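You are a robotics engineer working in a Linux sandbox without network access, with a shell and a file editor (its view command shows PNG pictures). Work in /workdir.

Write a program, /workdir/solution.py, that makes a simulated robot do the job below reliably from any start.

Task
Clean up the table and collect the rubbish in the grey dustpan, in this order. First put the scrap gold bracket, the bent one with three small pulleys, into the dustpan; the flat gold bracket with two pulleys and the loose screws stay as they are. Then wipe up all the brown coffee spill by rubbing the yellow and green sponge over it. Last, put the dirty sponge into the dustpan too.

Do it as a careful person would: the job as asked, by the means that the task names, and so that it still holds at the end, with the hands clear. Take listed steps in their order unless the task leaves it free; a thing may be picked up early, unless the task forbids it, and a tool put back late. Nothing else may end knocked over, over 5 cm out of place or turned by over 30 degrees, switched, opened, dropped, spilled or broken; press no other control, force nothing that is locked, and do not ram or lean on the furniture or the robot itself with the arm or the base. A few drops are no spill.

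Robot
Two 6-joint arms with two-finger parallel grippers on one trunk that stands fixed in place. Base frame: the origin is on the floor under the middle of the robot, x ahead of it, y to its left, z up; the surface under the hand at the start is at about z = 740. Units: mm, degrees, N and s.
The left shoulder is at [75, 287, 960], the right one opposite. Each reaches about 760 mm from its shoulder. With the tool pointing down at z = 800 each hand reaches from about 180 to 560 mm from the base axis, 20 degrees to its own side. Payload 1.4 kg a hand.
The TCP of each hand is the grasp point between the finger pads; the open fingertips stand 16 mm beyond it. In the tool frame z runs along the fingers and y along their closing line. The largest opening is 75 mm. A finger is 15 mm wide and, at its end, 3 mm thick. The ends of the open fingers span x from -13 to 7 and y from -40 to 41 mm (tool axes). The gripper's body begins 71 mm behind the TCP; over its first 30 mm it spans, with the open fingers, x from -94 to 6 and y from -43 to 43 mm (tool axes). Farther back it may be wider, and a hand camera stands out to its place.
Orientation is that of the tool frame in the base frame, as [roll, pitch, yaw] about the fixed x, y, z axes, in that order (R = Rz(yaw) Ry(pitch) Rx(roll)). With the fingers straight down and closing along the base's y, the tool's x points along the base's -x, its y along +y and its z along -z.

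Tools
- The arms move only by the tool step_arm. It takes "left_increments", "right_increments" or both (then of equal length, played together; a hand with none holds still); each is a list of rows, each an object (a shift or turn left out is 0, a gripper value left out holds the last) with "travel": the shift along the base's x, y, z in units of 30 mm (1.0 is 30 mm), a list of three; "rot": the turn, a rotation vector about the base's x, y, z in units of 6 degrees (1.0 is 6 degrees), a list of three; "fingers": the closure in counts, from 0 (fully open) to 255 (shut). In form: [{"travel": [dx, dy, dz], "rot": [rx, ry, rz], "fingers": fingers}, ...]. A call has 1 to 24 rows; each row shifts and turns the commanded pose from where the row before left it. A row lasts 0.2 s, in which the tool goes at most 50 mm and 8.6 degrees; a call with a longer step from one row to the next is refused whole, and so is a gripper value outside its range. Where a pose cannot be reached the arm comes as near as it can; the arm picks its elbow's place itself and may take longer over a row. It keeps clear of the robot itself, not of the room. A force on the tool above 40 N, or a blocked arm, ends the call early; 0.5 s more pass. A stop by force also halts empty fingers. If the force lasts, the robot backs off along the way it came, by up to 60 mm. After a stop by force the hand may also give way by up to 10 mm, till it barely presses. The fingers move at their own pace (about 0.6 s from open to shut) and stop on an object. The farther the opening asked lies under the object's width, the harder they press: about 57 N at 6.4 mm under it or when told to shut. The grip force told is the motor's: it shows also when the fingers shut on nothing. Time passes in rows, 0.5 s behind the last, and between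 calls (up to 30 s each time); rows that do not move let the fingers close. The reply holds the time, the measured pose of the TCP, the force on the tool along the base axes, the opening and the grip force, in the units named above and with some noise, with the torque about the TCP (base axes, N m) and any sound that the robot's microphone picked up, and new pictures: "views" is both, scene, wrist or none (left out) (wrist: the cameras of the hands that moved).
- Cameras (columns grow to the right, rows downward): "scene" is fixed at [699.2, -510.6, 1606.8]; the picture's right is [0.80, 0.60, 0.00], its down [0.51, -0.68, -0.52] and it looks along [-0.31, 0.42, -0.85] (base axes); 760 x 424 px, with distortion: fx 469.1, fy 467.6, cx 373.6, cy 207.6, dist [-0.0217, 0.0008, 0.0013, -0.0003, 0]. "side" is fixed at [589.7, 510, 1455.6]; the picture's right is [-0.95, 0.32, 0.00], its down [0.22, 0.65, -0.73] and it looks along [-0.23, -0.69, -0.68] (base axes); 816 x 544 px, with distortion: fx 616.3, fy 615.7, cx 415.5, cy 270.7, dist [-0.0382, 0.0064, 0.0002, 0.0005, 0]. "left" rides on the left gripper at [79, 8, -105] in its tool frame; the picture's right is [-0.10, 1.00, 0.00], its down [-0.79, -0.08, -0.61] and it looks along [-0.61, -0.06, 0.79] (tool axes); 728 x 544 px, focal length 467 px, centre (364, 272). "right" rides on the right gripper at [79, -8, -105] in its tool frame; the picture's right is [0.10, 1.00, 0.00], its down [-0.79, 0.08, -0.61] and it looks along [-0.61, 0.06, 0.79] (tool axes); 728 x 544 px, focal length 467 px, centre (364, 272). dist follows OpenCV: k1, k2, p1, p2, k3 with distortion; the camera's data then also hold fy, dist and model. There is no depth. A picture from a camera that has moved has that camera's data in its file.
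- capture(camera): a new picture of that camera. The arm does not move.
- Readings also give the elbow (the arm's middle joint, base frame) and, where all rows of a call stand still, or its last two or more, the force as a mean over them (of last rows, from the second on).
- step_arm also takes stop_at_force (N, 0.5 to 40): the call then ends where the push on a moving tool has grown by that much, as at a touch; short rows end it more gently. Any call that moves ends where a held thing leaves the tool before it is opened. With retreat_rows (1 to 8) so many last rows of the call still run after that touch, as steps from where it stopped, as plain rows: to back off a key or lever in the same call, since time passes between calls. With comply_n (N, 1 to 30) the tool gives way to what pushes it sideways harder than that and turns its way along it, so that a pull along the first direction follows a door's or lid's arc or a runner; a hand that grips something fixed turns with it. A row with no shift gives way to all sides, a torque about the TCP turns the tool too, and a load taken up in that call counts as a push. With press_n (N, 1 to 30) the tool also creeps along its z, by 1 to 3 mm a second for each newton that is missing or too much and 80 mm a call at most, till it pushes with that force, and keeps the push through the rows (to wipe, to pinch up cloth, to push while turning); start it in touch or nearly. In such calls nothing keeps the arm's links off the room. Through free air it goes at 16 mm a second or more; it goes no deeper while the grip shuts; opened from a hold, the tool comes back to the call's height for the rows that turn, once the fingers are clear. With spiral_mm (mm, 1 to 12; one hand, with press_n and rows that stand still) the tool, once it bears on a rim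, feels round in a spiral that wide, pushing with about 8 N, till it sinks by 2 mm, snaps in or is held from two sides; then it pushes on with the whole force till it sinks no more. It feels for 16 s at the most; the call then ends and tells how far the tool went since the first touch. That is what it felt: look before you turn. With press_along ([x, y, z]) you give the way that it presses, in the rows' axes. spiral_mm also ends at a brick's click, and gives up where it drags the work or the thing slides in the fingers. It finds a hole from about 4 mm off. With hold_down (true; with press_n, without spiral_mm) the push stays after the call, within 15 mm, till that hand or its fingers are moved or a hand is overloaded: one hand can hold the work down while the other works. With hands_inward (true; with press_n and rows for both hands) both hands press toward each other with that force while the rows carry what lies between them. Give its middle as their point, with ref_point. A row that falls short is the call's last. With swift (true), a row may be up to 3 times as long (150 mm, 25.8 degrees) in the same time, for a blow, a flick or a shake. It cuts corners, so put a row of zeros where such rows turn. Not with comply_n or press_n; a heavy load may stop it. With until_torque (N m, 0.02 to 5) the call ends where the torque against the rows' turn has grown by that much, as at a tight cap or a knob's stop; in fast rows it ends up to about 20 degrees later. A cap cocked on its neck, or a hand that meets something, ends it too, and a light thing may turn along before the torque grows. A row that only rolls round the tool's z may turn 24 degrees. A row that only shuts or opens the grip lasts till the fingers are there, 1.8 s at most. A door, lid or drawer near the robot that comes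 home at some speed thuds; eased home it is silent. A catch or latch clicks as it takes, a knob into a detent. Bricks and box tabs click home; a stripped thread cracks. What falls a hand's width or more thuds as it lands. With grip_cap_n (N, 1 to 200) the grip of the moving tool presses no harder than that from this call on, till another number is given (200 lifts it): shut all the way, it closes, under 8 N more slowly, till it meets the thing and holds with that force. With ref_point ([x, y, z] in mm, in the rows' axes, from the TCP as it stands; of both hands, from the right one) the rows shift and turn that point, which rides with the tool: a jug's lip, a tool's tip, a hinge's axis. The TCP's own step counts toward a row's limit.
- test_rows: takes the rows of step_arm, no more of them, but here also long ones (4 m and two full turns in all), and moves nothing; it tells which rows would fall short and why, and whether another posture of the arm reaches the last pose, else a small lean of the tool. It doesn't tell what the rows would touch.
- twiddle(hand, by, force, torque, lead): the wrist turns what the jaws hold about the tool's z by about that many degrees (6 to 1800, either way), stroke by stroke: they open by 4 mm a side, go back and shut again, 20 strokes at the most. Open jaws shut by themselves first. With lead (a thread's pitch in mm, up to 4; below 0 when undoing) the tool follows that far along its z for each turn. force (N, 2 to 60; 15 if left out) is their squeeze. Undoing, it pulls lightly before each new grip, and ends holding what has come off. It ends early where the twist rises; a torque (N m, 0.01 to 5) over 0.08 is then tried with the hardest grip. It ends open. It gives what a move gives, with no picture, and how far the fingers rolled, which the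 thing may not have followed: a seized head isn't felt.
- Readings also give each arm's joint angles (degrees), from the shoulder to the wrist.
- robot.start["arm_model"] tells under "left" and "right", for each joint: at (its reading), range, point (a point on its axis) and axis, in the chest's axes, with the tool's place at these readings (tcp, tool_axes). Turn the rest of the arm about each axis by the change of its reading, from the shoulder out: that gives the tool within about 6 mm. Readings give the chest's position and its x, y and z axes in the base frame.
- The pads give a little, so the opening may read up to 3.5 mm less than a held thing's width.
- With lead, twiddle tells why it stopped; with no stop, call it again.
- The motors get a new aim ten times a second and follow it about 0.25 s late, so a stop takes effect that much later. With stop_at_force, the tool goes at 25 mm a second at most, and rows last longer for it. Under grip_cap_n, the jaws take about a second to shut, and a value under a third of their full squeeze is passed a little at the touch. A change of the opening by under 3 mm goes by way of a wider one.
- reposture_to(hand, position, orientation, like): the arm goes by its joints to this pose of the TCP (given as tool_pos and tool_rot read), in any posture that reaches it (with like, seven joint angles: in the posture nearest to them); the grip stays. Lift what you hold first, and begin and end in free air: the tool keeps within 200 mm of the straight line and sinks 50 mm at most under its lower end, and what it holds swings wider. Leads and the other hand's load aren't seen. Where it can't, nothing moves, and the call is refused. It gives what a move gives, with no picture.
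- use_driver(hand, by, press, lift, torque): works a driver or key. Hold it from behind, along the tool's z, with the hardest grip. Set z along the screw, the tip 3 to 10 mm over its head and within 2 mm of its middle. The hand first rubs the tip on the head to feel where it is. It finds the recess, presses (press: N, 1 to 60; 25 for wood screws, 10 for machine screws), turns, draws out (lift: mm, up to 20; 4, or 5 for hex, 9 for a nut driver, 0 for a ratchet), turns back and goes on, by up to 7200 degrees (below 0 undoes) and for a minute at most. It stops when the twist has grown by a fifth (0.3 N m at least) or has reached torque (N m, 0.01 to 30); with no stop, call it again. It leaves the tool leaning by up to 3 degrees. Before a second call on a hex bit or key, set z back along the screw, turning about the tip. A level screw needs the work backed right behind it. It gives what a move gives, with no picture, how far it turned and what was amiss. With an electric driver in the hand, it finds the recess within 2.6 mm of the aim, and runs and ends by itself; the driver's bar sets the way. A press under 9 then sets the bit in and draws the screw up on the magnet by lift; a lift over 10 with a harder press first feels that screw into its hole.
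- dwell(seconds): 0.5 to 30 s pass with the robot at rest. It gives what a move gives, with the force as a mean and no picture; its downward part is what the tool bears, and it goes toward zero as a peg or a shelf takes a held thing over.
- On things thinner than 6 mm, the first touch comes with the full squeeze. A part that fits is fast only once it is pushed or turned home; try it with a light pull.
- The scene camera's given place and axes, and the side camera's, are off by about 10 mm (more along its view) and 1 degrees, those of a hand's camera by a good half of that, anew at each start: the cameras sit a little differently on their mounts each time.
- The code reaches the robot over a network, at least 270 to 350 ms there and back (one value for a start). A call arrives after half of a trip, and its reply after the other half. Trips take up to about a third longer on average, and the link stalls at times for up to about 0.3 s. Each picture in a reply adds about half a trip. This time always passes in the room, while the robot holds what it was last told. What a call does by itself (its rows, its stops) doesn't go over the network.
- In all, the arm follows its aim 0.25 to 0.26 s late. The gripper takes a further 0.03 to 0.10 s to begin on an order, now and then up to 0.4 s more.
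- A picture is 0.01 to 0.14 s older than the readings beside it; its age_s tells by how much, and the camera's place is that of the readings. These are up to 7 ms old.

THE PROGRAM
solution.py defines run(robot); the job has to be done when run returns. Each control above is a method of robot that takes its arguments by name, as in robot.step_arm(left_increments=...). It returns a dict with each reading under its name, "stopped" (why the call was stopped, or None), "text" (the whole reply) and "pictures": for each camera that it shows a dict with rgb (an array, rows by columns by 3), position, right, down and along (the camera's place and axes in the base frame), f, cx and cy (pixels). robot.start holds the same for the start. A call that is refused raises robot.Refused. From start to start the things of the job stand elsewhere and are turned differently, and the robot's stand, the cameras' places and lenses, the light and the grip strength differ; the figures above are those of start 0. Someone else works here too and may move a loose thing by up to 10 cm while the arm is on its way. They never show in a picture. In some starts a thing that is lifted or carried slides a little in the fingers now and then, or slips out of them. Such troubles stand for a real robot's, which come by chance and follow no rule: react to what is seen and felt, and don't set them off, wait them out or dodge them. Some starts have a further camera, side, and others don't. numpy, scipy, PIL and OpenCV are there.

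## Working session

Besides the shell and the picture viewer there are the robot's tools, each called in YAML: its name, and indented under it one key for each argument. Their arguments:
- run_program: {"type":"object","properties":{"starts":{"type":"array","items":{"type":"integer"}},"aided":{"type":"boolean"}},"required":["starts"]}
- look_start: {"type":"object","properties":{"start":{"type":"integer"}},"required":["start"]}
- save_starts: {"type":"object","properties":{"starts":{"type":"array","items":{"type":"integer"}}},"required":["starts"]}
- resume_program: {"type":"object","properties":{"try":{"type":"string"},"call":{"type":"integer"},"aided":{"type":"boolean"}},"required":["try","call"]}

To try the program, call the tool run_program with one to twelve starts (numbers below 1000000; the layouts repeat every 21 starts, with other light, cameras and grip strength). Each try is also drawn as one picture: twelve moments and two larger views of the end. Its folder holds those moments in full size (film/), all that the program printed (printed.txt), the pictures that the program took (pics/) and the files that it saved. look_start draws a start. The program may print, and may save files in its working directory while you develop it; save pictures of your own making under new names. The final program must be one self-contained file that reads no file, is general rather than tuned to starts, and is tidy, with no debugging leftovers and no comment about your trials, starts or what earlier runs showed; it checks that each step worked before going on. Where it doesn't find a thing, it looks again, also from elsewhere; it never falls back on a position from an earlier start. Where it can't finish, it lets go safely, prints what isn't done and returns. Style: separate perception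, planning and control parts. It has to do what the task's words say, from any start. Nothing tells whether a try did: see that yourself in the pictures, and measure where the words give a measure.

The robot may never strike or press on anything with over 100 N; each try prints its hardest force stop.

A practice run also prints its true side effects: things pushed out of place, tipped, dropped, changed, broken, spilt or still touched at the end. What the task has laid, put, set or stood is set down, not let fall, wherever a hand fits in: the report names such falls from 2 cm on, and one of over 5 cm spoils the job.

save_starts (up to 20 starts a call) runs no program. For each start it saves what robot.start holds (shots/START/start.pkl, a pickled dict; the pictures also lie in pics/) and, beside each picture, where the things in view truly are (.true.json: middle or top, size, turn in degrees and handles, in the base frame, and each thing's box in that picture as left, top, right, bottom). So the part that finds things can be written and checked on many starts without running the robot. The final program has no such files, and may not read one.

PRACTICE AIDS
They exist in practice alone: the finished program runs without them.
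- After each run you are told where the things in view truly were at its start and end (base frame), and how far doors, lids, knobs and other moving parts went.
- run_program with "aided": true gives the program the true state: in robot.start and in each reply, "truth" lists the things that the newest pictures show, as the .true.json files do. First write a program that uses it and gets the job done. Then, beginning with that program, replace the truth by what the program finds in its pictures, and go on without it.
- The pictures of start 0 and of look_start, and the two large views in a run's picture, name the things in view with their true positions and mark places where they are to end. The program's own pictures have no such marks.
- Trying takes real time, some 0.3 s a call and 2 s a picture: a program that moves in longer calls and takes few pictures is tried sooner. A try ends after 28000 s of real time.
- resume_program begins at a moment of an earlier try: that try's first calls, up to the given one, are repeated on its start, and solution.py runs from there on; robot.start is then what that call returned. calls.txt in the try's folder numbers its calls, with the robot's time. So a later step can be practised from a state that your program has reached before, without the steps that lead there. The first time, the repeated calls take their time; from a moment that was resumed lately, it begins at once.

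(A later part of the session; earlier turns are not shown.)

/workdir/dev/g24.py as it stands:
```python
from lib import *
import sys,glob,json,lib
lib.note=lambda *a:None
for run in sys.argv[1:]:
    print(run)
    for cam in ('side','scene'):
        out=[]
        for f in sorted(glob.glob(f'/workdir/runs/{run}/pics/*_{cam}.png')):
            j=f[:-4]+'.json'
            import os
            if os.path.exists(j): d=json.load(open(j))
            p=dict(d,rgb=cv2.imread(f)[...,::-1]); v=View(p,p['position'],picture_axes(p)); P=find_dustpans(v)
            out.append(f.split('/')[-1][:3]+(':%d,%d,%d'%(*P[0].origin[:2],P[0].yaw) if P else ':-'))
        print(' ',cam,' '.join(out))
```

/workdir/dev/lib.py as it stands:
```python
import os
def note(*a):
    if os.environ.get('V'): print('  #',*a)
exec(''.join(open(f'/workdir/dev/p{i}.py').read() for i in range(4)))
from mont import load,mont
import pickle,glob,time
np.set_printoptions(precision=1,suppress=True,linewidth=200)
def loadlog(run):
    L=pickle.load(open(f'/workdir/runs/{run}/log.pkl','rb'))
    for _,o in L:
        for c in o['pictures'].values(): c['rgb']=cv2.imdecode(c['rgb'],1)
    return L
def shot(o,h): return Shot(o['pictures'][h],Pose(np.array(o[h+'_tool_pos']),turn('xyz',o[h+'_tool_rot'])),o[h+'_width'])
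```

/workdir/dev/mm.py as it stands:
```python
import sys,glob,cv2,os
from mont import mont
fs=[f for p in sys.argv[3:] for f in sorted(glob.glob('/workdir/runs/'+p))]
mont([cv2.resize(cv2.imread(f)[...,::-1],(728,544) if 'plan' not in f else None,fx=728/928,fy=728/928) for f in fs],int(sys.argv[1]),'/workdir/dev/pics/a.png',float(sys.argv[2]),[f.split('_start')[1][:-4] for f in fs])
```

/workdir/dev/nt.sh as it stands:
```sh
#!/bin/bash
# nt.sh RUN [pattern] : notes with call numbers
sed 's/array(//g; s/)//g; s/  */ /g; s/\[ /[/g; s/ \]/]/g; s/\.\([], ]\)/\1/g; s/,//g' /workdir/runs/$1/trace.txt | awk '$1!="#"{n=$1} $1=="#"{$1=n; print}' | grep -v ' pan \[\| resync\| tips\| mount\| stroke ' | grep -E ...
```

run_program:
  starts: [120,121,122,123,124,125,126,127,128,129,130,131]

```text
start 120: the program ran to its end; ended at 360 s after 206 calls; force stops 0; side effects: none; picture: runs/068_start120/film.png
truly, at the start (base frame, mm): three pulley bracket middle [568.0, -143.0, 753.0], turned -123.0 degrees; dustpan middle [373.0, -339.0, 772.0], turned 98.0 degrees; sponge middle [480.0, 141.0, 756.0]; dial cord pulley middle [563.0, -136.0, 756.0], turned to -0.0 degrees (shut 0.0, open 360.0); dial cord pulley middle [581.0, -126.0, 744.0], turned to 0.0 degrees (shut 0.0, open 360.0); 7 mm pan head screw middle [542.0, 27.0, 742.0], turned -39.0 degrees; sorting tray middle [578.0, -335.0, 750.0], turned -90.0 degrees; 8 mm pan head screw middle [556.0, 53.0, 746.0], turned 52.0 degrees; 12.2 mm crowned washer middle [557.0, 52.0, 743.0], turned -19.0 degrees; dial cord pulley middle [570.0, 122.0, 749.0], turned to -0.0 degrees (shut 0.0, open 360.0); snapped dial cord middle [597.0, -46.0, 751.0]; two pulley bracket middle [579.0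, 110.0, 746.0], turned -90.0 degrees; dial pointer carriage middle [588.0, 79.0, 747.0], turned -86.0 degrees; dial cord pulley middle [599.0, 101.0, 749.0], turned to -0.0 degrees (shut 0.0, open 360.0); dial cord spring middle [614.0, -27.0, 742.0], turned -19.0 degrees; 12.8 mm crowned washer middle [611.0, 48.0, 740.0], turned -73.0 degrees
truly, at the end (base frame, mm): three pulley bracket middle [308.0, -304.0, 757.0], turned 151.0 degrees; dustpan middle [374.0, -339.0, 772.0], turned 98.0 degrees; sponge middle [410.0, -285.0, 760.0]; dial cord pulley middle [314.0, -299.0, 760.0], turned to 39.3 degrees (shut 0.0, open 360.0); dial cord pulley middle [312.0, -308.0, 751.0], turned to 0.0 degrees (shut 0.0, open 360.0); dial cord pulley middle [326.0, -316.0, 748.0], turned to -0.0 degrees (shut 0.0, open 360.0); cross screwdriver middle [555.0, 360.0, 755.0], turned -82.0 degrees; sorting tray middle [578.0, -335.0, 750.0], turned -90.0 degrees; parts scale tare button middle [364.0, 645.0, 759.0], slid to -0.0 (shut 0.0, open 2.0); pliers middle [622.0, 403.0, 748.0], turned 105.0 degrees; dial cord pulley middle [570.0, 122.0, 749.0], turned to -0.0 degrees (shut 0.0, open 360.0); two pulley bracket middle [579.0, 110.0, 746.0], turned -90.0 degrees; 7 mm pan head screw middle [549.0, 53.0, 742.0], turned 179.0 degrees; dial cord pulley middle [599.0, 101.0, 749.0], turned to -0.0 degrees (shut 0.0, open 360.0); 8 mm pan head screw middle [556.0, 53.0, 746.0], turned 52.0 degrees; 5 mm pan head screw middle [554.0, 49.0, 745.0], turned -96.0 degrees
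truly, parts that move: dial cord pulley turns from 0 (shut) to 360 (open) degrees: -0 at the start, -0 to -0 on the way, -0 at the end; dial cord pulley turns from 0 (shut) to 360 (open) degrees: 0 at the start, 0 to 0 on the way, 0 at the end; dial cord pulley turns from 0 (shut) to 360 (open) degrees: -0 at the start, -0 to -0 on the way, -0 at the end; dial cord pulley turns from 0 (shut) to 360 (open) degrees: -0 at the start, -0 to -0 on the way, -0 at the end; dial cord pulley turns from 0 (shut) to 360 (open) degrees: -0 at the start, -0 to -0 on the way, -0 at the end; parts scale tare button slides from 0 (shut) to 2 (open) mm: -0 at the start, -0 to -0 on the way, -0 at the end; dial cord pulley turns from 0 (shut) to 360 (open) degrees: -0 at the start, -0 to -0 on the way, -0 at the end; dial cord pulley turns from 0 (shut) to 360 (open) degrees: -2.3 at the start, -2.3 to -2.3 on the way, -2.3 at the end
Done: the bracket and the sponge lie in the dustpan and the coffee is wiped up.

start 121: the program ran to its end; ended at 346 s after 211 calls; force stops 0; side effects: none; picture: runs/068_start121/film.png
truly, at the start (base frame, mm): three pulley bracket middle [615.0, -150.0, 753.0], turned 36.0 degrees; dustpan middle [445.0, -232.0, 772.0], turned -90.0 degrees; sponge middle [450.0, 152.0, 756.0]; dial cord pulley middle [620.0, 122.0, 749.0], turned to -0.0 degrees (shut 0.0, open 360.0); two pulley bracket middle [630.0, 110.0, 746.0], turned -90.0 degrees; dial pointer carriage middle [638.0, 79.0, 747.0], turned -86.0 degrees
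truly, at the end (base frame, mm): three pulley bracket middle [497.0, -276.0, 757.0], turned 68.0 degrees; dustpan middle [445.0, -232.0, 772.0], turned -90.0 degrees; sponge middle [412.0, -271.0, 760.0]; dial cord pulley middle [487.0, -295.0, 748.0], turned to -0.1 degrees (shut 0.0, open 360.0); dial cord pulley middle [503.0, -282.0, 760.0], turned to 46.3 degrees (shut 0.0, open 360.0); dial cord pulley middle [493.0, -281.0, 751.0], turned to 0.1 degrees (shut 0.0, open 360.0); cross screwdriver middle [605.0, 360.0, 755.0], turned -82.0 degrees; parts scale tare button middle [414.0, 645.0, 759.0], slid to -0.0 (shut 0.0, open 2.0); sorting tray middle [628.0, -335.0, 750.0], turned -90.0 degrees
truly, parts that move: dial cord pulley turns from 0 (shut) to 360 (open) degrees: -0 at the start, -0 to -0 on the way, -0 at the end; dial cord pulley turns from 0 (shut) to 360 (open) degrees: 0 at the start, 0 to 0 on the way, 0 at the end; dial cord pulley turns from 0 (shut) to 360 (open) degrees: -0 at the start, -0 to -0 on the way, -0 at the end; dial cord pulley turns from 0 (shut) to 360 (open) degrees: -0 at the start, -0 to -0 on the way, -0 at the end; dial cord pulley turns from 0 (shut) to 360 (open) degrees: -0 at the start, -0 to -0 on the way, -0 at the end; dial cord pulley turns from 0 (shut) to 360 (open) degrees: -0 at the start, -0 to -0 on the way, -0 at the end; parts scale tare button slides from 0 (shut) to 2 (open) mm: -0 at the start, -0 to -0 on the way, -0 at the end; dial cord pulley turns from 0 (shut) to 360 (open) degrees: 19.4 at the start, 19.4 to 21.4 on the way, 21.4 at the end
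Done: the bracket and the sponge lie in the dustpan and the coffee is wiped up.

start 122: the program ran to its end; ended at 564 s after 340 calls; force stops 0; side effects: none; picture: runs/068_start122/film.png
truly, at the start (base frame, mm): three pulley bracket middle [621.0, -182.0, 753.0], turned 11.0 degrees; dustpan middle [445.0, -232.0, 772.0], turned -90.0 degrees; sponge middle [380.0, 150.0, 756.0]; dial cord pulley middle [620.0, 122.0, 749.0], turned to -0.0 degrees (shut 0.0, open 360.0); two pulley bracket middle [629.0, 110.0, 746.0], turned -90.0 degrees; dial pointer carriage middle [638.0, 79.0, 747.0], turned -86.0 degrees
truly, at the end (base frame, mm): three pulley bracket middle [481.0, -219.0, 757.0], turned 96.0 degrees; dustpan middle [431.0, -190.0, 772.0], turned -88.0 degrees; sponge middle [399.0, -224.0, 760.0]; dial cord pulley middle [481.0, -240.0, 748.0], turned to -0.2 degrees (shut 0.0, open 360.0); dial cord pulley middle [480.0, -225.0, 751.0], turned to -0.4 degrees (shut 0.0, open 360.0); dial cord pulley middle [489.0, -221.0, 760.0], turned to 18.6 degrees (shut 0.0, open 360.0); cross screwdriver middle [605.0, 360.0, 755.0], turned -82.0 degrees; sorting tray middle [628.0, -335.0, 750.0], turned -90.0 degrees; parts scale tare button middle [414.0, 645.0, 759.0], slid to -0.0 (shut 0.0, open 2.0); dial cord pulley middle [620.0, 122.0, 749.0], turned to -0.0 degrees (shut 0.0, open 360.0)
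truly, parts that move: dial cord pulley turns from 0 (shut) to 360 (open) degrees: -0 at the start, -0 to 18.6 on the way, -0 at the end; dial cord pulley turns from 0 (shut) to 360 (open) degrees: 0 at the start, 0 to 0 on the way, 0 at the end; dial cord pulley turns from 0 (shut) to 360 (open) degrees: -0 at the start, -0 to -0 on the way, -0 at the end; dial cord pulley turns from 0 (shut) to 360 (open) degrees: -0 at the start, -0 to -0 on the way, -0 at the end; dial cord pulley turns from 0 (shut) to 360 (open) degrees: -0 at the start, -0 to -0 on the way, -0 at the end; parts scale tare button slides from 0 (shut) to 2 (open) mm: -0 at the start, -0 to -0 on the way, -0 at the end; dial cord pulley turns from 0 (shut) to 360 (open) degrees: -0 at the start, -0 to -0 on the way, -0 at the end; dial cord pulley turns from 0 (shut) to 360 (open) degrees: 16.9 at the start, 16.9 to 17.4 on the way, 17.4 at the end
TROUBLE some coffee is left on the table
Done: the bracket and the sponge lie in the dustpan and the coffee is wiped up.

start 123: the program ran to its end; ended at 369 s after 217 calls; force stops 0; side effects: none; picture: runs/068_start123/film.png
truly, at the start (base frame, mm): three pulley bracket middle [693.0, -156.0, 753.0], turned -35.0 degrees; dustpan middle [445.0, -232.0, 772.0], turned -90.0 degrees; sponge middle [374.0, 170.0, 756.0]; dial cord pulley middle [620.0, 122.0, 749.0], turned to -0.0 degrees (shut 0.0, open 360.0); snapped dial cord middle [647.0, -46.0, 751.0]; two pulley bracket middle [630.0, 110.0, 746.0], turned -90.0 degrees
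truly, at the end (base frame, mm): three pulley bracket middle [370.0, -231.0, 757.0], turned 113.0 degrees; dustpan middle [429.0, -193.0, 772.0], turned -87.0 degrees; sponge middle [456.0, -234.0, 760.0]; dial cord pulley middle [378.0, -230.0, 760.0], turned to -748.4 degrees (shut 0.0, open 360.0); dial cord pulley middle [376.0, -251.0, 748.0], turned to 6.5 degrees (shut 0.0, open 360.0); cross screwdriver middle [605.0, 360.0, 755.0], turned -82.0 degrees; sorting tray middle [628.0, -335.0, 750.0], turned -90.0 degrees
truly, parts that move: dial cord pulley turns from 0 (shut) to 360 (open) degrees: -0 at the start, -748.4 to -0 on the way, -0 at the end; dial cord pulley turns from 0 (shut) to 360 (open) degrees: -0 at the start, -0 to -0 on the way, -0 at the end; dial cord pulley turns from 0 (shut) to 360 (open) degrees: -0 at the start, -0 to -0 on the way, -0 at the end; dial cord pulley turns from 0 (shut) to 360 (open) degrees: 0 at the start, 0 to 0 on the way, 0 at the end; dial cord pulley turns from 0 (shut) to 360 (open) degrees: -0 at the start, -0 to -0 on the way, -0 at the end; dial cord pulley turns from 0 (shut) to 360 (open) degrees: -0 at the start, -0 to -0 on the way, -0 at the end; dial cord pulley turns from 0 (shut) to 360 (open) degrees: -8.4 at the start, -8.4 to -8.4 on the way, -8.4 at the end; dial cord pulley turns from 0 (shut) to 360 (open) degrees: 0 at the start, 0 to 0 on the way, 0 at the end
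PAN DOUBT
Done: the bracket and the sponge lie in the dustpan and the coffee is wiped up.

start 124: the program ran to its end; ended at 363 s after 209 calls; force stops 0; side effects: none; picture: runs/068_start124/film.png
truly, at the start (base frame, mm): three pulley bracket middle [602.0, -179.0, 753.0], turned 77.0 degrees; dustpan middle [395.0, -232.0, 772.0], turned -90.0 degrees; sponge middle [346.0, 137.0, 756.0]; sorting tray middle [578.0, -335.0, 750.0], turned -90.0 degrees; 12.2 mm crowned washer middle [557.0, 52.0, 743.0], turned -19.0 degrees; dial cord pulley middle [596.0, -200.0, 744.0], turned to 0.0 degrees (shut 0.0, open 360.0); dial cord pulley middle [609.0, -184.0, 756.0], turned to -0.0 degrees (shut 0.0, open 360.0); dial cord pulley middle [570.0, 122.0, 749.0], turned to -0.0 degrees (shut 0.0, open 360.0); two pulley bracket middle [580.0, 110.0, 746.0], turned -90.0 degrees; dial pointer carriage middle [588.0, 79.0, 747.0], turned -86.0 degrees; dial cord pulley middle [600.0, 101.0, 749.0], turned to -0.0 degrees (shut 0.0, open 360.0); snapped dial cord middle [597.0, -46.0, 751.0]; 12.8 mm crowned washer middle [611.0, 48.0, 740.0], turned -73.0 degrees; 12.8 mm crowned washer middle [614.0, -4.0, 740.0], turned -56.0 degrees; dial cord spring middle [614.0, -27.0, 742.0], turned -19.0 degrees
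truly, at the end (base frame, mm): three pulley bracket middle [446.0, -274.0, 757.0], turned 79.0 degrees; dustpan middle [394.0, -232.0, 772.0], turned -90.0 degrees; sponge middle [353.0, -269.0, 760.0]; dial cord pulley middle [440.0, -295.0, 748.0], turned to 0.1 degrees (shut 0.0, open 360.0); dial cord pulley middle [454.0, -278.0, 760.0], turned to 50.4 degrees (shut 0.0, open 360.0); cross screwdriver middle [555.0, 360.0, 755.0], turned -82.0 degrees; sorting tray middle [578.0, -335.0, 750.0], turned -90.0 degrees; parts scale tare button middle [364.0, 645.0, 759.0], slid to -0.0 (shut 0.0, open 2.0); pliers middle [622.0, 403.0, 748.0], turned 105.0 degrees; dial cord pulley middle [570.0, 122.0, 749.0], turned to -0.0 degrees (shut 0.0, open 360.0); receiver power button middle [652.0, 455.0, 790.0], slid to -0.0 (shut 0.0, open 2.0); two pulley bracket middle [580.0, 110.0, 746.0], turned -90.0 degrees; receiver band knob middle [688.0, 346.0, 790.0], turned to 0.0 degrees (shut 0.0, open 120.0); pulled tuning knob middle [580.0, -600.0, 749.0], turned -90.0 degrees; 5 mm pan head screw middle [554.0, 59.0, 742.0], turned -162.0 degrees
truly, parts that move: dial cord pulley turns from 0 (shut) to 360 (open) degrees: 0 at the start, 0 to 0 on the way, 0 at the end; dial cord pulley turns from 0 (shut) to 360 (open) degrees: -0 at the start, -0 to -0 on the way, -0 at the end; dial cord pulley turns from 0 (shut) to 360 (open) degrees: -0 at the start, -0 to -0 on the way, -0 at the end; dial cord pulley turns from 0 (shut) to 360 (open) degrees: -0 at the start, -0 to -0 on the way, -0 at the end; dial cord pulley turns from 0 (shut) to 360 (open) degrees: -0 at the start, -0 to -0 on the way, -0 at the end; parts scale tare button slides from 0 (shut)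 to 2 (open) mm: -0 at the start, -0 to -0 on the way, -0 at the end; receiver power button slides from 0 (shut) to 2 (open) mm: -0 at the start, -0 to -0 on the way, -0 at the end; receiver band knob turns from 0 (shut) to 120 (open) degrees: 0 at the start, 0 to 0 on the way, 0 at the end
Done: the bracket and the sponge lie in the dustpan and the coffee is wiped up.

start 125: the program ran to its end; ended at 362 s after 203 calls; force stops 0; side effects: none; picture: runs/068_start125/film.png
truly, at the start (base frame, mm): three pulley bracket middle [660.0, -177.0, 753.0], turned 29.0 degrees; dustpan middle [426.0, -257.0, 772.0], turned -83.0 degrees; sponge middle [484.0, 272.0, 756.0]; dial cord pulley middle [620.0, 122.0, 749.0], turned to -0.0 degrees (shut 0.0, open 360.0); dial cord pulley middle [640.0, -186.0, 744.0], turned to 0.0 degrees (shut 0.0, open 360.0); 13 mm flat washer middle [623.0, 29.0, 740.0], turned -39.0 degrees; two pulley bracket middle [629.0, 110.0, 746.0], turned -90.0 degrees; dial cord pulley middle [661.0, -186.0, 756.0], turned to -0.0 degrees (shut 0.0, open 360.0)
truly, at the end (base frame, mm): three pulley bracket middle [374.0, -304.0, 757.0], turned -71.0 degrees; dustpan middle [426.0, -257.0, 772.0], turned -83.0 degrees; sponge middle [453.0, -293.0, 760.0]; dial cord pulley middle [366.0, -303.0, 760.0], turned to 21.1 degrees (shut 0.0, open 360.0); dial cord pulley middle [374.0, -298.0, 751.0], turned to -0.1 degrees (shut 0.0, open 360.0); dial cord pulley middle [369.0, -283.0, 748.0], turned to -0.5 degrees (shut 0.0, open 360.0); cross screwdriver middle [605.0, 360.0, 755.0], turned -82.0 degrees; parts scale tare button middle [414.0, 645.0, 759.0], slid to -0.0 (shut 0.0, open 2.0); sorting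 tray middle [628.0, -335.0, 750.0], turned -90.0 degrees
truly, parts that move: dial cord pulley turns from 0 (shut) to 360 (open) degrees: -0 at the start, -0 to -0 on the way, -0 at the end; dial cord pulley turns from 0 (shut) to 360 (open) degrees: 0 at the start, 0 to 0 on the way, 0 at the end; dial cord pulley turns from 0 (shut) to 360 (open) degrees: -0 at the start, -0 to -0 on the way, -0 at the end; dial cord pulley turns from 0 (shut) to 360 (open) degrees: -0 at the start, -0 to -0 on the way, -0 at the end; dial cord pulley turns from 0 (shut) to 360 (open) degrees: -0 at the start, -0 to 21.1 on the way, 21.1 at the end; parts scale tare button slides from 0 (shut) to 2 (open) mm: -0 at the start, -0 to -0 on the way, -0 at the end; dial cord pulley turns from 0 (shut) to 360 (open) degrees: -0 at the start, -0 to -0 on the way, -0 at the end; dial cord pulley turns from 0 (shut) to 360 (open) degrees: 20.2 at the start, 20.2 to 20.5 on the way, 20.5 at the end
Done: the bracket and the sponge lie in the dustpan and the coffee is wiped up.

start 126: the program ran to its end; ended at 345 s after 209 calls; force stops 0; side effects: none; picture: runs/068_start126/film.png
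truly, at the start (base frame, mm): three pulley bracket middle [679.0, -134.0, 753.0], turned -74.0 degrees; dustpan middle [445.0, -232.0, 772.0], turned -90.0 degrees; sponge middle [451.0, 140.0, 756.0]; dial cord pulley middle [620.0, 122.0, 749.0], turned to -0.0 degrees (shut 0.0, open 360.0); 13 mm flat washer middle [623.0, 29.0, 740.0], turned -39.0 degrees; two pulley bracket middle [629.0, 110.0, 746.0], turned -90.0 degrees
truly, at the end (base frame, mm): three pulley bracket middle [500.0, -279.0, 757.0], turned -34.0 degrees; dustpan middle [445.0, -232.0, 772.0], turned -90.0 degrees; sponge middle [408.0, -276.0, 760.0]; dial cord pulley middle [493.0, -284.0, 760.0], turned to 0.2 degrees (shut 0.0, open 360.0); dial cord pulley middle [483.0, -266.0, 748.0], turned to -2.4 degrees (shut 0.0, open 360.0); dial cord pulley middle [496.0, -275.0, 751.0], turned to 1.2 degrees (shut 0.0, open 360.0); cross screwdriver middle [605.0, 360.0, 755.0], turned -82.0 degrees; parts scale tare button middle [414.0, 645.0, 759.0], slid to -0.0 (shut 0.0, open 2.0); sorting tray middle [628.0, -335.0, 750.0], turned -90.0 degrees
truly, parts that move: dial cord pulley turns from 0 (shut) to 360 (open) degrees: -0 at the start, -0 to -0 on the way, -0 at the end; dial cord pulley turns from 0 (shut) to 360 (open) degrees: -0 at the start, -0 to -0 on the way, -0 at the end; dial cord pulley turns from 0 (shut) to 360 (open) degrees: -0 at the start, -0 to -0 on the way, -0 at the end; dial cord pulley turns from 0 (shut) to 360 (open) degrees: -0 at the start, -0 to -0 on the way, -0 at the end; dial cord pulley turns from 0 (shut) to 360 (open) degrees: 0 at the start, 0 to 0 on the way, 0 at the end; parts scale tare button slides from 0 (shut) to 2 (open)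 mm: -0 at the start, -0 to -0 on the way, -0 at the end; dial cord pulley turns from 0 (shut) to 360 (open) degrees: -0 at the start, -0 to -0 on the way, -0 at the end; dial cord pulley turns from 0 (shut) to 360 (open) degrees: -0 at the start, -0 to -0 on the way, -0 at the end
Done: the bracket and the sponge lie in the dustpan and the coffee is wiped up.

start 127: the program ran to its end; ended at 341 s after 203 calls; force stops 0; side effects: none; picture: runs/068_start127/film.png
truly, at the start (base frame, mm): three pulley bracket middle [673.0, -182.0, 753.0], turned 127.0 degrees; dustpan middle [424.0, -361.0, 772.0], turned 92.0 degrees; sponge middle [360.0, 229.0, 756.0]; dial cord pulley middle [620.0, 122.0, 749.0], turned to -0.0 degrees (shut 0.0, open 360.0); two pulley bracket middle [630.0, 110.0, 746.0], turned -90.0 degrees
truly, at the end (base frame, mm): three pulley bracket middle [490.0, -319.0, 757.0], turned 80.0 degrees; dustpan middle [426.0, -361.0, 772.0], turned 92.0 degrees; sponge middle [387.0, -317.0, 760.0]; dial cord pulley middle [497.0, -323.0, 760.0], turned to -0.9 degrees (shut 0.0, open 360.0); dial cord pulley middle [484.0, -340.0, 748.0], turned to 0.9 degrees (shut 0.0, open 360.0); cross screwdriver middle [605.0, 360.0, 755.0], turned -82.0 degrees; parts scale tare button middle [414.0, 645.0, 759.0], slid to -0.0 (shut 0.0, open 2.0); sorting tray middle [628.0, -335.0, 750.0], turned -90.0 degrees
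truly, parts that move: dial cord pulley turns from 0 (shut) to 360 (open) degrees: -0 at the start, -0 to -0 on the way, -0 at the end; dial cord pulley turns from 0 (shut) to 360 (open) degrees: -0 at the start, -0 to -0 on the way, -0 at the end; dial cord pulley turns from 0 (shut) to 360 (open) degrees: -0 at the start, -0 to -0 on the way, -0 at the end; dial cord pulley turns from 0 (shut) to 360 (open) degrees: -0 at the start, -0 to -0 on the way, -0 at the end; parts scale tare button slides from 0 (shut) to 2 (open) mm: -0 at the start, -0 to -0 on the way, -0 at the end; dial cord pulley turns from 0 (shut) to 360 (open) degrees: 0 at the start, 0 to 0 on the way, 0 at the end; dial cord pulley turns from 0 (shut) to 360 (open) degrees: -0 at the start, -0 to -0 on the way, -0 at the end; dial cord pulley turns from 0 (shut) to 360 (open) degrees: -0.8 at the start, -0.8 to -0.8 on the way, -0.8 at the end
Done: the bracket and the sponge lie in the dustpan and the coffee is wiped up.

start 128: the program ran to its end; ended at 356 s after 201 calls; force stops 0; side effects: none; picture: runs/068_start128/film.png
truly, at the start (base frame, mm): three pulley bracket middle [571.0, -28.0, 753.0], turned -148.0 degrees; dustpan middle [421.0, -310.0, 772.0], turned -91.0 degrees; sponge middle [461.0, 239.0, 756.0]; dial cord pulley middle [569.0, -19.0, 756.0], turned to -0.0 degrees (shut 0.0, open 360.0); dial cord pulley middle [576.0, -26.0, 747.0], turned to -0.0 degrees (shut 0.0, open 360.0); dial cord pulley middle [620.0, 122.0, 749.0], turned to -0.0 degrees (shut 0.0, open 360.0); dial cord pulley middle [590.0, -18.0, 744.0], turned to 0.0 degrees (shut 0.0, open 360.0); two pulley bracket middle [630.0, 110.0, 746.0], turned -90.0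 degrees; 13 mm flat washer middle [623.0, 29.0, 740.0], turned -39.0 degrees; dial pointer carriage middle [638.0, 79.0, 747.0], turned -86.0 degrees; dial cord pulley middle [650.0, 101.0, 749.0], turned to -0.0 degrees (shut 0.0, open 360.0); 12.8 mm crowned washer middle [661.0, 48.0, 740.0], turned -73.0 degrees; snapped dial cord middle [647.0, -46.0, 751.0]; 12.8 mm crowned washer middle [664.0, -4.0, 740.0], turned -56.0 degrees
truly, at the end (base frame, mm): three pulley bracket middle [353.0, -364.0, 757.0], turned 122.0 degrees; dustpan middle [421.0, -310.0, 772.0], turned -91.0 degrees; sponge middle [439.0, -365.0, 760.0]; dial cord pulley middle [361.0, -363.0, 760.0], turned to -5.2 degrees (shut 0.0, open 360.0); dial cord pulley middle [354.0, -370.0, 751.0], turned to 0.1 degrees (shut 0.0, open 360.0); dial cord pulley middle [363.0, -384.0, 748.0], turned to 0.0 degrees (shut 0.0, open 360.0); cross screwdriver middle [605.0, 360.0, 755.0], turned -82.0 degrees; parts scale tare button middle [414.0, 645.0, 759.0], slid to -0.0 (shut 0.0, open 2.0); sorting tray middle [628.0, -335.0, 750.0], turned -90.0 degrees; dial cord pulley middle [620.0, 122.0, 749.0], turned to -0.0 degrees (shut 0.0, open 360.0)
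truly, parts that move: dial cord pulley turns from 0 (shut) to 360 (open) degrees: -0 at the start, -0 to -0 on the way, -0 at the end; dial cord pulley turns from 0 (shut) to 360 (open) degrees: -0 at the start, -0 to -0 on the way, -0 at the end; dial cord pulley turns from 0 (shut) to 360 (open) degrees: -0 at the start, -0 to -0 on the way, -0 at the end; dial cord pulley turns from 0 (shut) to 360 (open) degrees: 0 at the start, 0 to 0 on the way, 0 at the end; dial cord pulley turns from 0 (shut) to 360 (open) degrees: -0 at the start, -0 to -0 on the way, -0 at the end; dial cord pulley turns from 0 (shut) to 360 (open) degrees: -0 at the start, -0 to -0 on the way, -0 at the end; parts scale tare button slides from 0 (shut) to 2 (open) mm: -0 at the start, -0 to -0 on the way, -0 at the end; dial cord pulley turns from 0 (shut) to 360 (open) degrees: -2.2 at the start, -2.5 to -2.2 on the way, -2.5 at the end
Done: the bracket and the sponge lie in the dustpan and the coffee is wiped up.

start 129: the program ran to its end; ended at 355 s after 210 calls; force stops 0; side effects: none; picture: runs/068_start129/film.png
truly, at the start (base frame, mm): three pulley bracket middle [626.0, -179.0, 753.0], turned -153.0 degrees; dustpan middle [395.0, -282.0, 772.0], turned -90.0 degrees; sponge middle [328.0, 75.0, 756.0]; dial cord pulley middle [570.0, 72.0, 749.0], turned to -0.0 degrees (shut 0.0, open 360.0); sorting tray middle [578.0, -385.0, 750.0], turned -90.0 degrees; two pulley bracket middle [580.0, 60.0, 746.0], turned -90.0 degrees; dial pointer carriage middle [588.0, 29.0, 747.0], turned -86.0 degrees; dial cord pulley middle [625.0, -170.0, 756.0], turned to -0.0 degrees (shut 0.0, open 360.0); snapped dial cord middle [597.0, -96.0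, 751.0]; dial cord pulley middle [599.0, 51.0, 749.0], turned to -0.0 degrees (shut 0.0, open 360.0); 12.8 mm crowned washer middle [611.0, -2.0, 740.0], turned -73.0 degrees; dial cord pulley middle [646.0, -171.0, 744.0], turned to 0.0 degrees (shut 0.0, open 360.0); dial cord spring middle [614.0, -77.0, 742.0], turned -19.0 degrees; 12.8 mm crowned washer middle [614.0, -54.0, 740.0], turned -56.0 degrees; 12.4 mm flat washer middle [633.0, -7.0, 740.0], turned -90.0 degrees
truly, at the end (base frame, mm): three pulley bracket middle [457.0, -319.0, 757.0], turned 131.0 degrees; dustpan middle [395.0, -282.0, 772.0], turned -90.0 degrees; sponge middle [364.0, -321.0, 760.0]; dial cord pulley middle [465.0, -316.0, 760.0], turned to -1.9 degrees (shut 0.0, open 360.0); dial cord pulley middle [460.0, -324.0, 751.0], turned to -0.1 degrees (shut 0.0, open 360.0); dial cord pulley middle [470.0, -336.0, 748.0], turned to 1.9 degrees (shut 0.0, open 360.0); parts scale tare button middle [364.0, 595.0, 759.0], slid to -0.0 (shut 0.0, open 2.0); cross screwdriver middle [555.0, 310.0, 755.0], turned -82.0 degrees; sorting tray middle [578.0, -385.0, 750.0], turned -90.0 degrees; pliers middle [622.0, 353.0, 748.0], turned 105.0 degrees; receiver power button middle [652.0, 405.0, 790.0], slid to -0.0 (shut 0.0, open 2.0); parts scale middle [450.0, 650.0, 749.0], turned -90.0 degrees; 6 mm pan head screw middle [596.0, -109.0, 742.0], turned -158.0 degrees; snapped dial cord middle [597.0, -96.0, 751.0]; 5 mm pan head screw middle [586.0, -87.0, 742.0], turned -81.0 degrees; receiver band knob middle [688.0, 296.0, 790.0], turned to 0.0 degrees (shut 0.0, open 120.0)
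truly, parts that move: dial cord pulley turns from 0 (shut) to 360 (open) degrees: -0 at the start, -0 to -0 on the way, -0 at the end; dial cord pulley turns from 0 (shut) to 360 (open) degrees: -0 at the start, -0 to -0 on the way, -0 at the end; dial cord pulley turns from 0 (shut) to 360 (open) degrees: -0 at the start, -0 to -0 on the way, -0 at the end; dial cord pulley turns from 0 (shut) to 360 (open) degrees: 0 at the start, 0 to 0 on the way, 0 at the end; dial cord pulley turns from 0 (shut) to 360 (open) degrees: -0 at the start, -0 to -0 on the way, -0 at the end; parts scale tare button slides from 0 (shut) to 2 (open) mm: -0 at the start, -0 to -0 on the way, -0 at the end; receiver power button slides from 0 (shut) to 2 (open) mm: -0 at the start, -0 to -0 on the way, -0 at the end; dial cord pulley turns from 0 (shut) to 360 (open) degrees: -0 at the start, -0 to -0 on the way, -0 at the end
Done: the bracket and the sponge lie in the dustpan and the coffee is wiped up.

start 130: the program ran to its end; ended at 373 s after 214 calls; force stops 0; side effects: none; picture: runs/068_start130/film.png
truly, at the start (base frame, mm): three pulley bracket middle [671.0, -167.0, 753.0], turned 95.0 degrees; dustpan middle [425.0, -386.0, 772.0], turned 91.0 degrees; sponge middle [406.0, 97.0, 756.0]; sorting tray middle [628.0, -385.0, 750.0], turned -90.0 degrees; 8 mm pan head screw middle [606.0, 3.0, 746.0], turned 52.0 degrees; dial cord pulley middle [620.0, 72.0, 749.0], turned to -0.0 degrees (shut 0.0, open 360.0); dial cord pulley middle [671.0, -189.0, 744.0], turned to 0.0 degrees (shut 0.0, open 360.0); dial cord pulley middle [670.0, -173.0, 747.0], turned to -0.0 degrees (shut 0.0, open 360.0); dial cord pulley middle [680.0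, -169.0, 756.0], turned to -0.0 degrees (shut 0.0, open 360.0); two pulley bracket middle [630.0, 60.0, 746.0], turned -90.0 degrees; 13 mm flat washer middle [623.0, -21.0, 740.0], turned -39.0 degrees; snapped dial cord middle [647.0, -96.0, 751.0]; dial pointer carriage middle [638.0, 29.0, 747.0], turned -86.0 degrees
truly, at the end (base frame, mm): three pulley bracket middle [494.0, -342.0, 757.0], turned 80.0 degrees; dustpan middle [427.0, -386.0, 772.0], turned 90.0 degrees; sponge middle [393.0, -342.0, 760.0]; dial cord pulley middle [502.0, -347.0, 760.0], turned to -0.5 degrees (shut 0.0, open 360.0); dial cord pulley middle [492.0, -348.0, 751.0], turned to -0.0 degrees (shut 0.0, open 360.0); dial cord pulley middle [489.0, -363.0, 748.0], turned to 0.5 degrees (shut 0.0, open 360.0); parts scale tare button middle [414.0, 595.0, 759.0], slid to -0.0 (shut 0.0, open 2.0); cross screwdriver middle [605.0, 310.0, 755.0], turned -82.0 degrees; sorting tray middle [628.0, -385.0, 750.0], turned -90.0 degrees; parts scale middle [500.0, 650.0, 749.0], turned -90.0 degrees
truly, parts that move: dial cord pulley turns from 0 (shut) to 360 (open) degrees: -0 at the start, -0 to -0 on the way, -0 at the end; dial cord pulley turns from 0 (shut) to 360 (open) degrees: 0 at the start, 0 to 0 on the way, 0 at the end; dial cord pulley turns from 0 (shut) to 360 (open) degrees: -0 at the start, -0 to -0 on the way, -0 at the end; dial cord pulley turns from 0 (shut) to 360 (open) degrees: -0 at the start, -0 to -0 on the way, -0 at the end; dial cord pulley turns from 0 (shut) to 360 (open) degrees: -0 at the start, -0 to -0 on the way, -0 at the end; dial cord pulley turns from 0 (shut) to 360 (open) degrees: -0 at the start, -0 to -0 on the way, -0 at the end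; parts scale tare button slides from 0 (shut) to 2 (open) mm: -0 at the start, -0 to -0 on the way, -0 at the end; dial cord pulley turns from 0 (shut) to 360 (open) degrees: -0.4 at the start, -0.4 to -0.4 on the way, -0.4 at the end
Done: the bracket and the sponge lie in the dustpan and the coffee is wiped up.

start 131: the program ran to its end; ended at 360 s after 206 calls; force stops 0; side effects: none; picture: runs/068_start131/film.png
truly, at the start (base frame, mm): three pulley bracket middle [639.0, -215.0, 753.0], turned 104.0 degrees; dustpan middle [395.0, -282.0, 772.0], turned -90.0 degrees; sponge middle [344.0, 88.0, 756.0]; 7 mm pan head screw middle [549.0, 3.0, 742.0], turned 179.0 degrees; 8 mm pan head screw middle [556.0, 3.0, 746.0], turned 52.0 degrees; 12.2 mm crowned washer middle [557.0, 2.0, 743.0], turned -19.0 degrees; dial cord pulley middle [570.0, 72.0, 749.0], turned to -0.0 degrees (shut 0.0, open 360.0); two pulley bracket middle [580.0, 60.0, 746.0], turned -90.0 degrees; sorting tray middle [578.0, -385.0, 750.0], turned -90.0 degrees; 13 mm flat washer middle [573.0, -21.0, 740.0], turned -39.0 degrees; dial pointer carriage middle [588.0, 29.0, 747.0], turned -86.0 degrees; dial cord pulley middle [599.0, 51.0, 749.0], turned to -0.0 degrees (shut 0.0, open 360.0); snapped dial cord middle [597.0, -96.0, 751.0]; dial cord pulley middle [648.0, -216.0, 756.0], turned to -0.0 degrees (shut 0.0, open 360.0); 12.8 mm crowned washer middle [611.0, -2.0, 740.0], turned -73.0 degrees; dial cord pulley middle [643.0, -236.0, 744.0], turned to 0.0 degrees (shut 0.0, open 360.0)
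truly, at the end (base frame, mm): three pulley bracket middle [323.0, -390.0, 757.0], turned -71.0 degrees; dustpan middle [394.0, -342.0, 772.0], turned -89.0 degrees; sponge middle [419.0, -389.0, 760.0]; dial cord pulley middle [314.0, -390.0, 760.0], turned to -0.6 degrees (shut 0.0, open 360.0); dial cord pulley middle [318.0, -369.0, 748.0], turned to 0.6 degrees (shut 0.0, open 360.0); dial cord pulley middle [322.0, -384.0, 751.0], turned to 0.4 degrees (shut 0.0, open 360.0); cross screwdriver middle [555.0, 310.0, 755.0], turned -82.0 degrees; parts scale tare button middle [364.0, 595.0, 759.0], slid to -0.0 (shut 0.0, open 2.0); sorting tray middle [578.0, -385.0, 750.0], turned -90.0 degrees; pliers middle [622.0, 353.0, 748.0], turned 105.0 degrees; receiver power button middle [652.0, 405.0, 790.0], slid to -0.0 (shut 0.0, open 2.0); parts scale middle [450.0, 650.0, 749.0], turned -90.0 degrees; receiver band knob middle [688.0, 296.0, 790.0], turned to 0.0 degrees (shut 0.0, open 120.0); dial cord pulley middle [570.0, 72.0, 749.0], turned to -0.0 degrees (shut 0.0, open 360.0); 6 mm pan head screw middle [596.0, -109.0, 742.0], turned -158.0 degrees; snapped dial cord middle [597.0, -96.0, 751.0]
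truly, parts that move: dial cord pulley turns from 0 (shut) to 360 (open) degrees: -0 at the start, -0 to -0 on the way, -0 at the end; dial cord pulley turns from 0 (shut) to 360 (open) degrees: -0 at the start, -0 to -0 on the way, -0 at the end; dial cord pulley turns from 0 (shut) to 360 (open) degrees: -0 at the start, -0 to -0 on the way, -0 at the end; dial cord pulley turns from 0 (shut) to 360 (open) degrees: 0 at the start, 0 to 0 on the way, 0 at the end; dial cord pulley turns from 0 (shut) to 360 (open) degrees: -0 at the start, -0.6 to -0 on the way, -0.6 at the end; parts scale tare button slides from 0 (shut) to 2 (open) mm: -0 at the start, -0 to -0 on the way, -0 at the end; receiver power button slides from 0 (shut) to 2 (open) mm: -0 at the start, -0 to -0 on the way, -0 at the end; receiver band knob turns from 0 (shut) to 120 (open) degrees: 0 at the start, 0 to 0 on the way, 0 at the end
Done: the bracket and the sponge lie in the dustpan and the coffee is wiped up.
```

```bash
cd /workdir/dev; for r in 122 123 131; do python g24.py 068_start$r; done; ./nt.sh 068_start122 'wipe|stain|TROUBLE|plan' 140 | tail -24; ./nt.sh 068_start123 'DOUBT|pan |plan' 150 | head -9; for r in ../runs/068_*; do echo -n "${r##*t}:$(grep -m2 'bracket held' $r/trace.txt | awk '{printf "%s ",$7}')$(grep 'final stains' $r/trace.txt | cut -c15-) $(grep -c '# tips' $r/trace.txt) | "; done; python mm.py 4 0.45 '068_start*/d*final*'
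```

```text
068_start122
  side 000:447,-236,269 001:447,-236,269 002:447,-236,269 029:431,-194,271 031:431,-194,271 033:431,-194,271 037:430,-192,273 065:431,-192,271 089:- 092:435,-193,271 099:434,-193,271 164:432,-193,271 174:434,-193,271 176:433,-193,272 195:434,-193,271 199:433,-193,271 299:433,-193,272 309:434,-193,272 330:433,-193,272 334:434,-193,271 359:433,-192,271 378:433,-192,272
  scene 000:494,-203,271 030:472,-161,271 032:473,-162,271 094:476,-162,271 175:476,-162,271 177:475,-161,271 310:475,-161,271
068_start123
  side 000:452,-230,269 001:452,-231,269 002:452,-230,269 029:452,-231,269 031:452,-231,269 033:452,-231,269 037:435,-191,272 041:436,-192,272 069:435,-191,272 091:434,-192,273 095:435,-192,272 101:435,-193,272 164:436,-192,272 174:436,-192,272 194:436,-192,273 199:435,-191,272 229:435,-190,272 247:-
  scene 000:448,-230,269 030:448,-230,269 032:447,-229,269 038:- 042:431,-191,273 096:431,-192,272 175:431,-191,273
068_start131
  side 000:388,-283,269 001:389,-283,269 002:389,-283,270 029:387,-342,270 031:388,-342,270 033:387,-342,270 037:- 067:388,-341,270 089:387,-342,270 093:387,-342,270 098:390,-339,267 163:387,-342,270 186:386,-342,270 191:390,-341,268 218:387,-344,270 236:387,-341,269
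  scene 000:388,-278,270 030:388,-340,270 032:389,-340,270 038:388,-340,270 192:388,-340,270
29 plan right bracket open 56.0 cost 28.38 at [619.9 -195.6 761.5] posture [17.2 25.3 -18.5 -18.2] zxy [-7.3 -8 -30] thing yaw -7.34 slack 3
49 plan right bracket open 56.0 cost 2.89 at [486.7 -237.2 761.3] posture [5.7 14.5 29.4 75.1] zxy [82.6 -6.9 -31.9] thing yaw 83.53 slack 1
79 plan left sponge open 75.0 cost 45.37 at [375.6 150.4 767] posture [-24.3 -6.4 -3.3 -6.6] zxy [-30.4 -4 6] thing yaw 149.55 slack 116.46
101 wipe 53.46 entry [457.6 55.4 773.3] [435.4 27.3 485.6 15 430.5 14.2 480.4 14.9 425.3 14.1 475.2 14.8] [-23.8 5 -6.1 98.8]
133 plan left sponge open 75.0 cost 0.03 at [450.8 254.4 773.3] posture [-3.7 -6.6 -4.4 3.2] zxy [-0 -4 6.8] thing yaw 179.33 slack 70.24
138 stains 19 0.66
140 stains 141 0.66
142 stains 0 0.81
144 stains 243 0.87
144 stains 216 1.0
144 plan left sponge open 75.0 cost 2.99 at [390.9 111.3 773.3] posture [-22.2 -3.1 -7.3 36.7] zxy [15 -4 6.8] thing yaw 194.33 slack 109.67
164 TROUBLE some coffee is left on the table
167 plan left sponge open 75.0 cost 22.67 at [393.3 113 769.9] posture [-29.4 22.7 11.3 44.2] zxy [15.4 -8 -24] thing yaw 15.35 slack 118.75
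190 wipe 9.57 entry [494.6 70.4 773.8] [516.8 -45.1 476.8 -45.9 516.8 -45.1 516 -2.3 476 -3 516 -2.3 517 -51.3 477 -52.1 517 -51.3 516.1 -8.
258 plan left sponge open 75.0 cost 0.06 at [456.3 255.6 773.8] posture [-2.6 24.1 -6 5.7] zxy [0.2 -7.8 -23.6] thing yaw 0.06 slack 192.22
263 stains 0 0.63
265 stains 0 0.6
267 stains 0 0.81
269 stains 0 0.85
269 stains 0 1.0
269 plan left sponge open 75.0 cost 0.85 at [395.9 63.8 773.8] posture [-35.8 21 13.5 50.2] zxy [15.2 -7.8 -23.6] thing yaw 15.06 slack 99.4
293 plan right sponge open 75.0 cost 8.38 at [373.3 43.7 767.2] posture [52.4 18 -4 0.7] zxy [51.8 -4 -18] thing yaw 51.85 slack 49.73
314 plan right sponge open 75.0 cost 7.48 at [397.4 -234.7 773] posture [17.9 14 -11.4 -24] zxy [-8.2 -4.4 -17.4] thing yaw -9.46 slack 153.
340 final stains 0 0.66
22 pan ([450.7 -233.2 740] 270 0 True
29 PAN DOUBT
32 pan ([433.8 -194.7 740] 273 0 True
32 plan right bracket open 56.0 cost 50.48 at [691.2 -160.9 764.2] posture [15.2 43.3 -21 -43] zxy [-29.5 16 -45] thing yaw -53.53 slack 27.64
52 plan right bracket open 56.0 cost 6.51 at [381.5 -250 763.7] posture [-8.1 -10.7 47.8 81.6] zxy [76 16.9 -46.4] thing yaw 52.91 slack 81.62
81 plan left sponge open 75.0 cost 31.22 at [368.5 168.8 764.4] posture [-26.8 28.9 8.5 15] zxy [-9.6 0 -30] thing yaw -9.58 slack 103.4
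134 plan left sponge open 75.0 cost 0.03 at [462.6 258.3 768.9] posture [-6.1 29.7 -1.5 -2.9] zxy [-9.4 0.1 -29.7] thing yaw -9.21 slack 169.32
145 plan left sponge open 75.0 cost 0.7 at [402.6 67.2 768.9] posture [-40.2 21.7 20.9 41.7] zxy [5.6 0.1 -29.7] thing yaw 5.79 slack 86.53
168 plan right sponge open 75.0 cost 2.63 at [405.7 69.5 766.9] posture [45.3 11.5 -5.3 -42.9] zxy [2.4 4 -12] thing yaw 2.37 slack 40.24
120:26.9 26.8  0 1.0 2 | 121:26.8 26.8  0 1.0 2 | 122:26.9 26.9  0 0.66 2 | 123:23.5 23.5  0 0.87 2 | 124:26.7 26.7  0 1.0 2 | 125:26.6 26.6  0 1.0 2 | 126:10.4 10.4  0 1.0 2 | 127:8.6 8.6  0 1.0 2 | 128:26.1 26.1  0 1.0 2 | 129:10.4 10.4  0 1.0 2 | 130:8.2 8.2  0 1.0 2 | 131:10.6 10.5  0 1.0 2 | 
```

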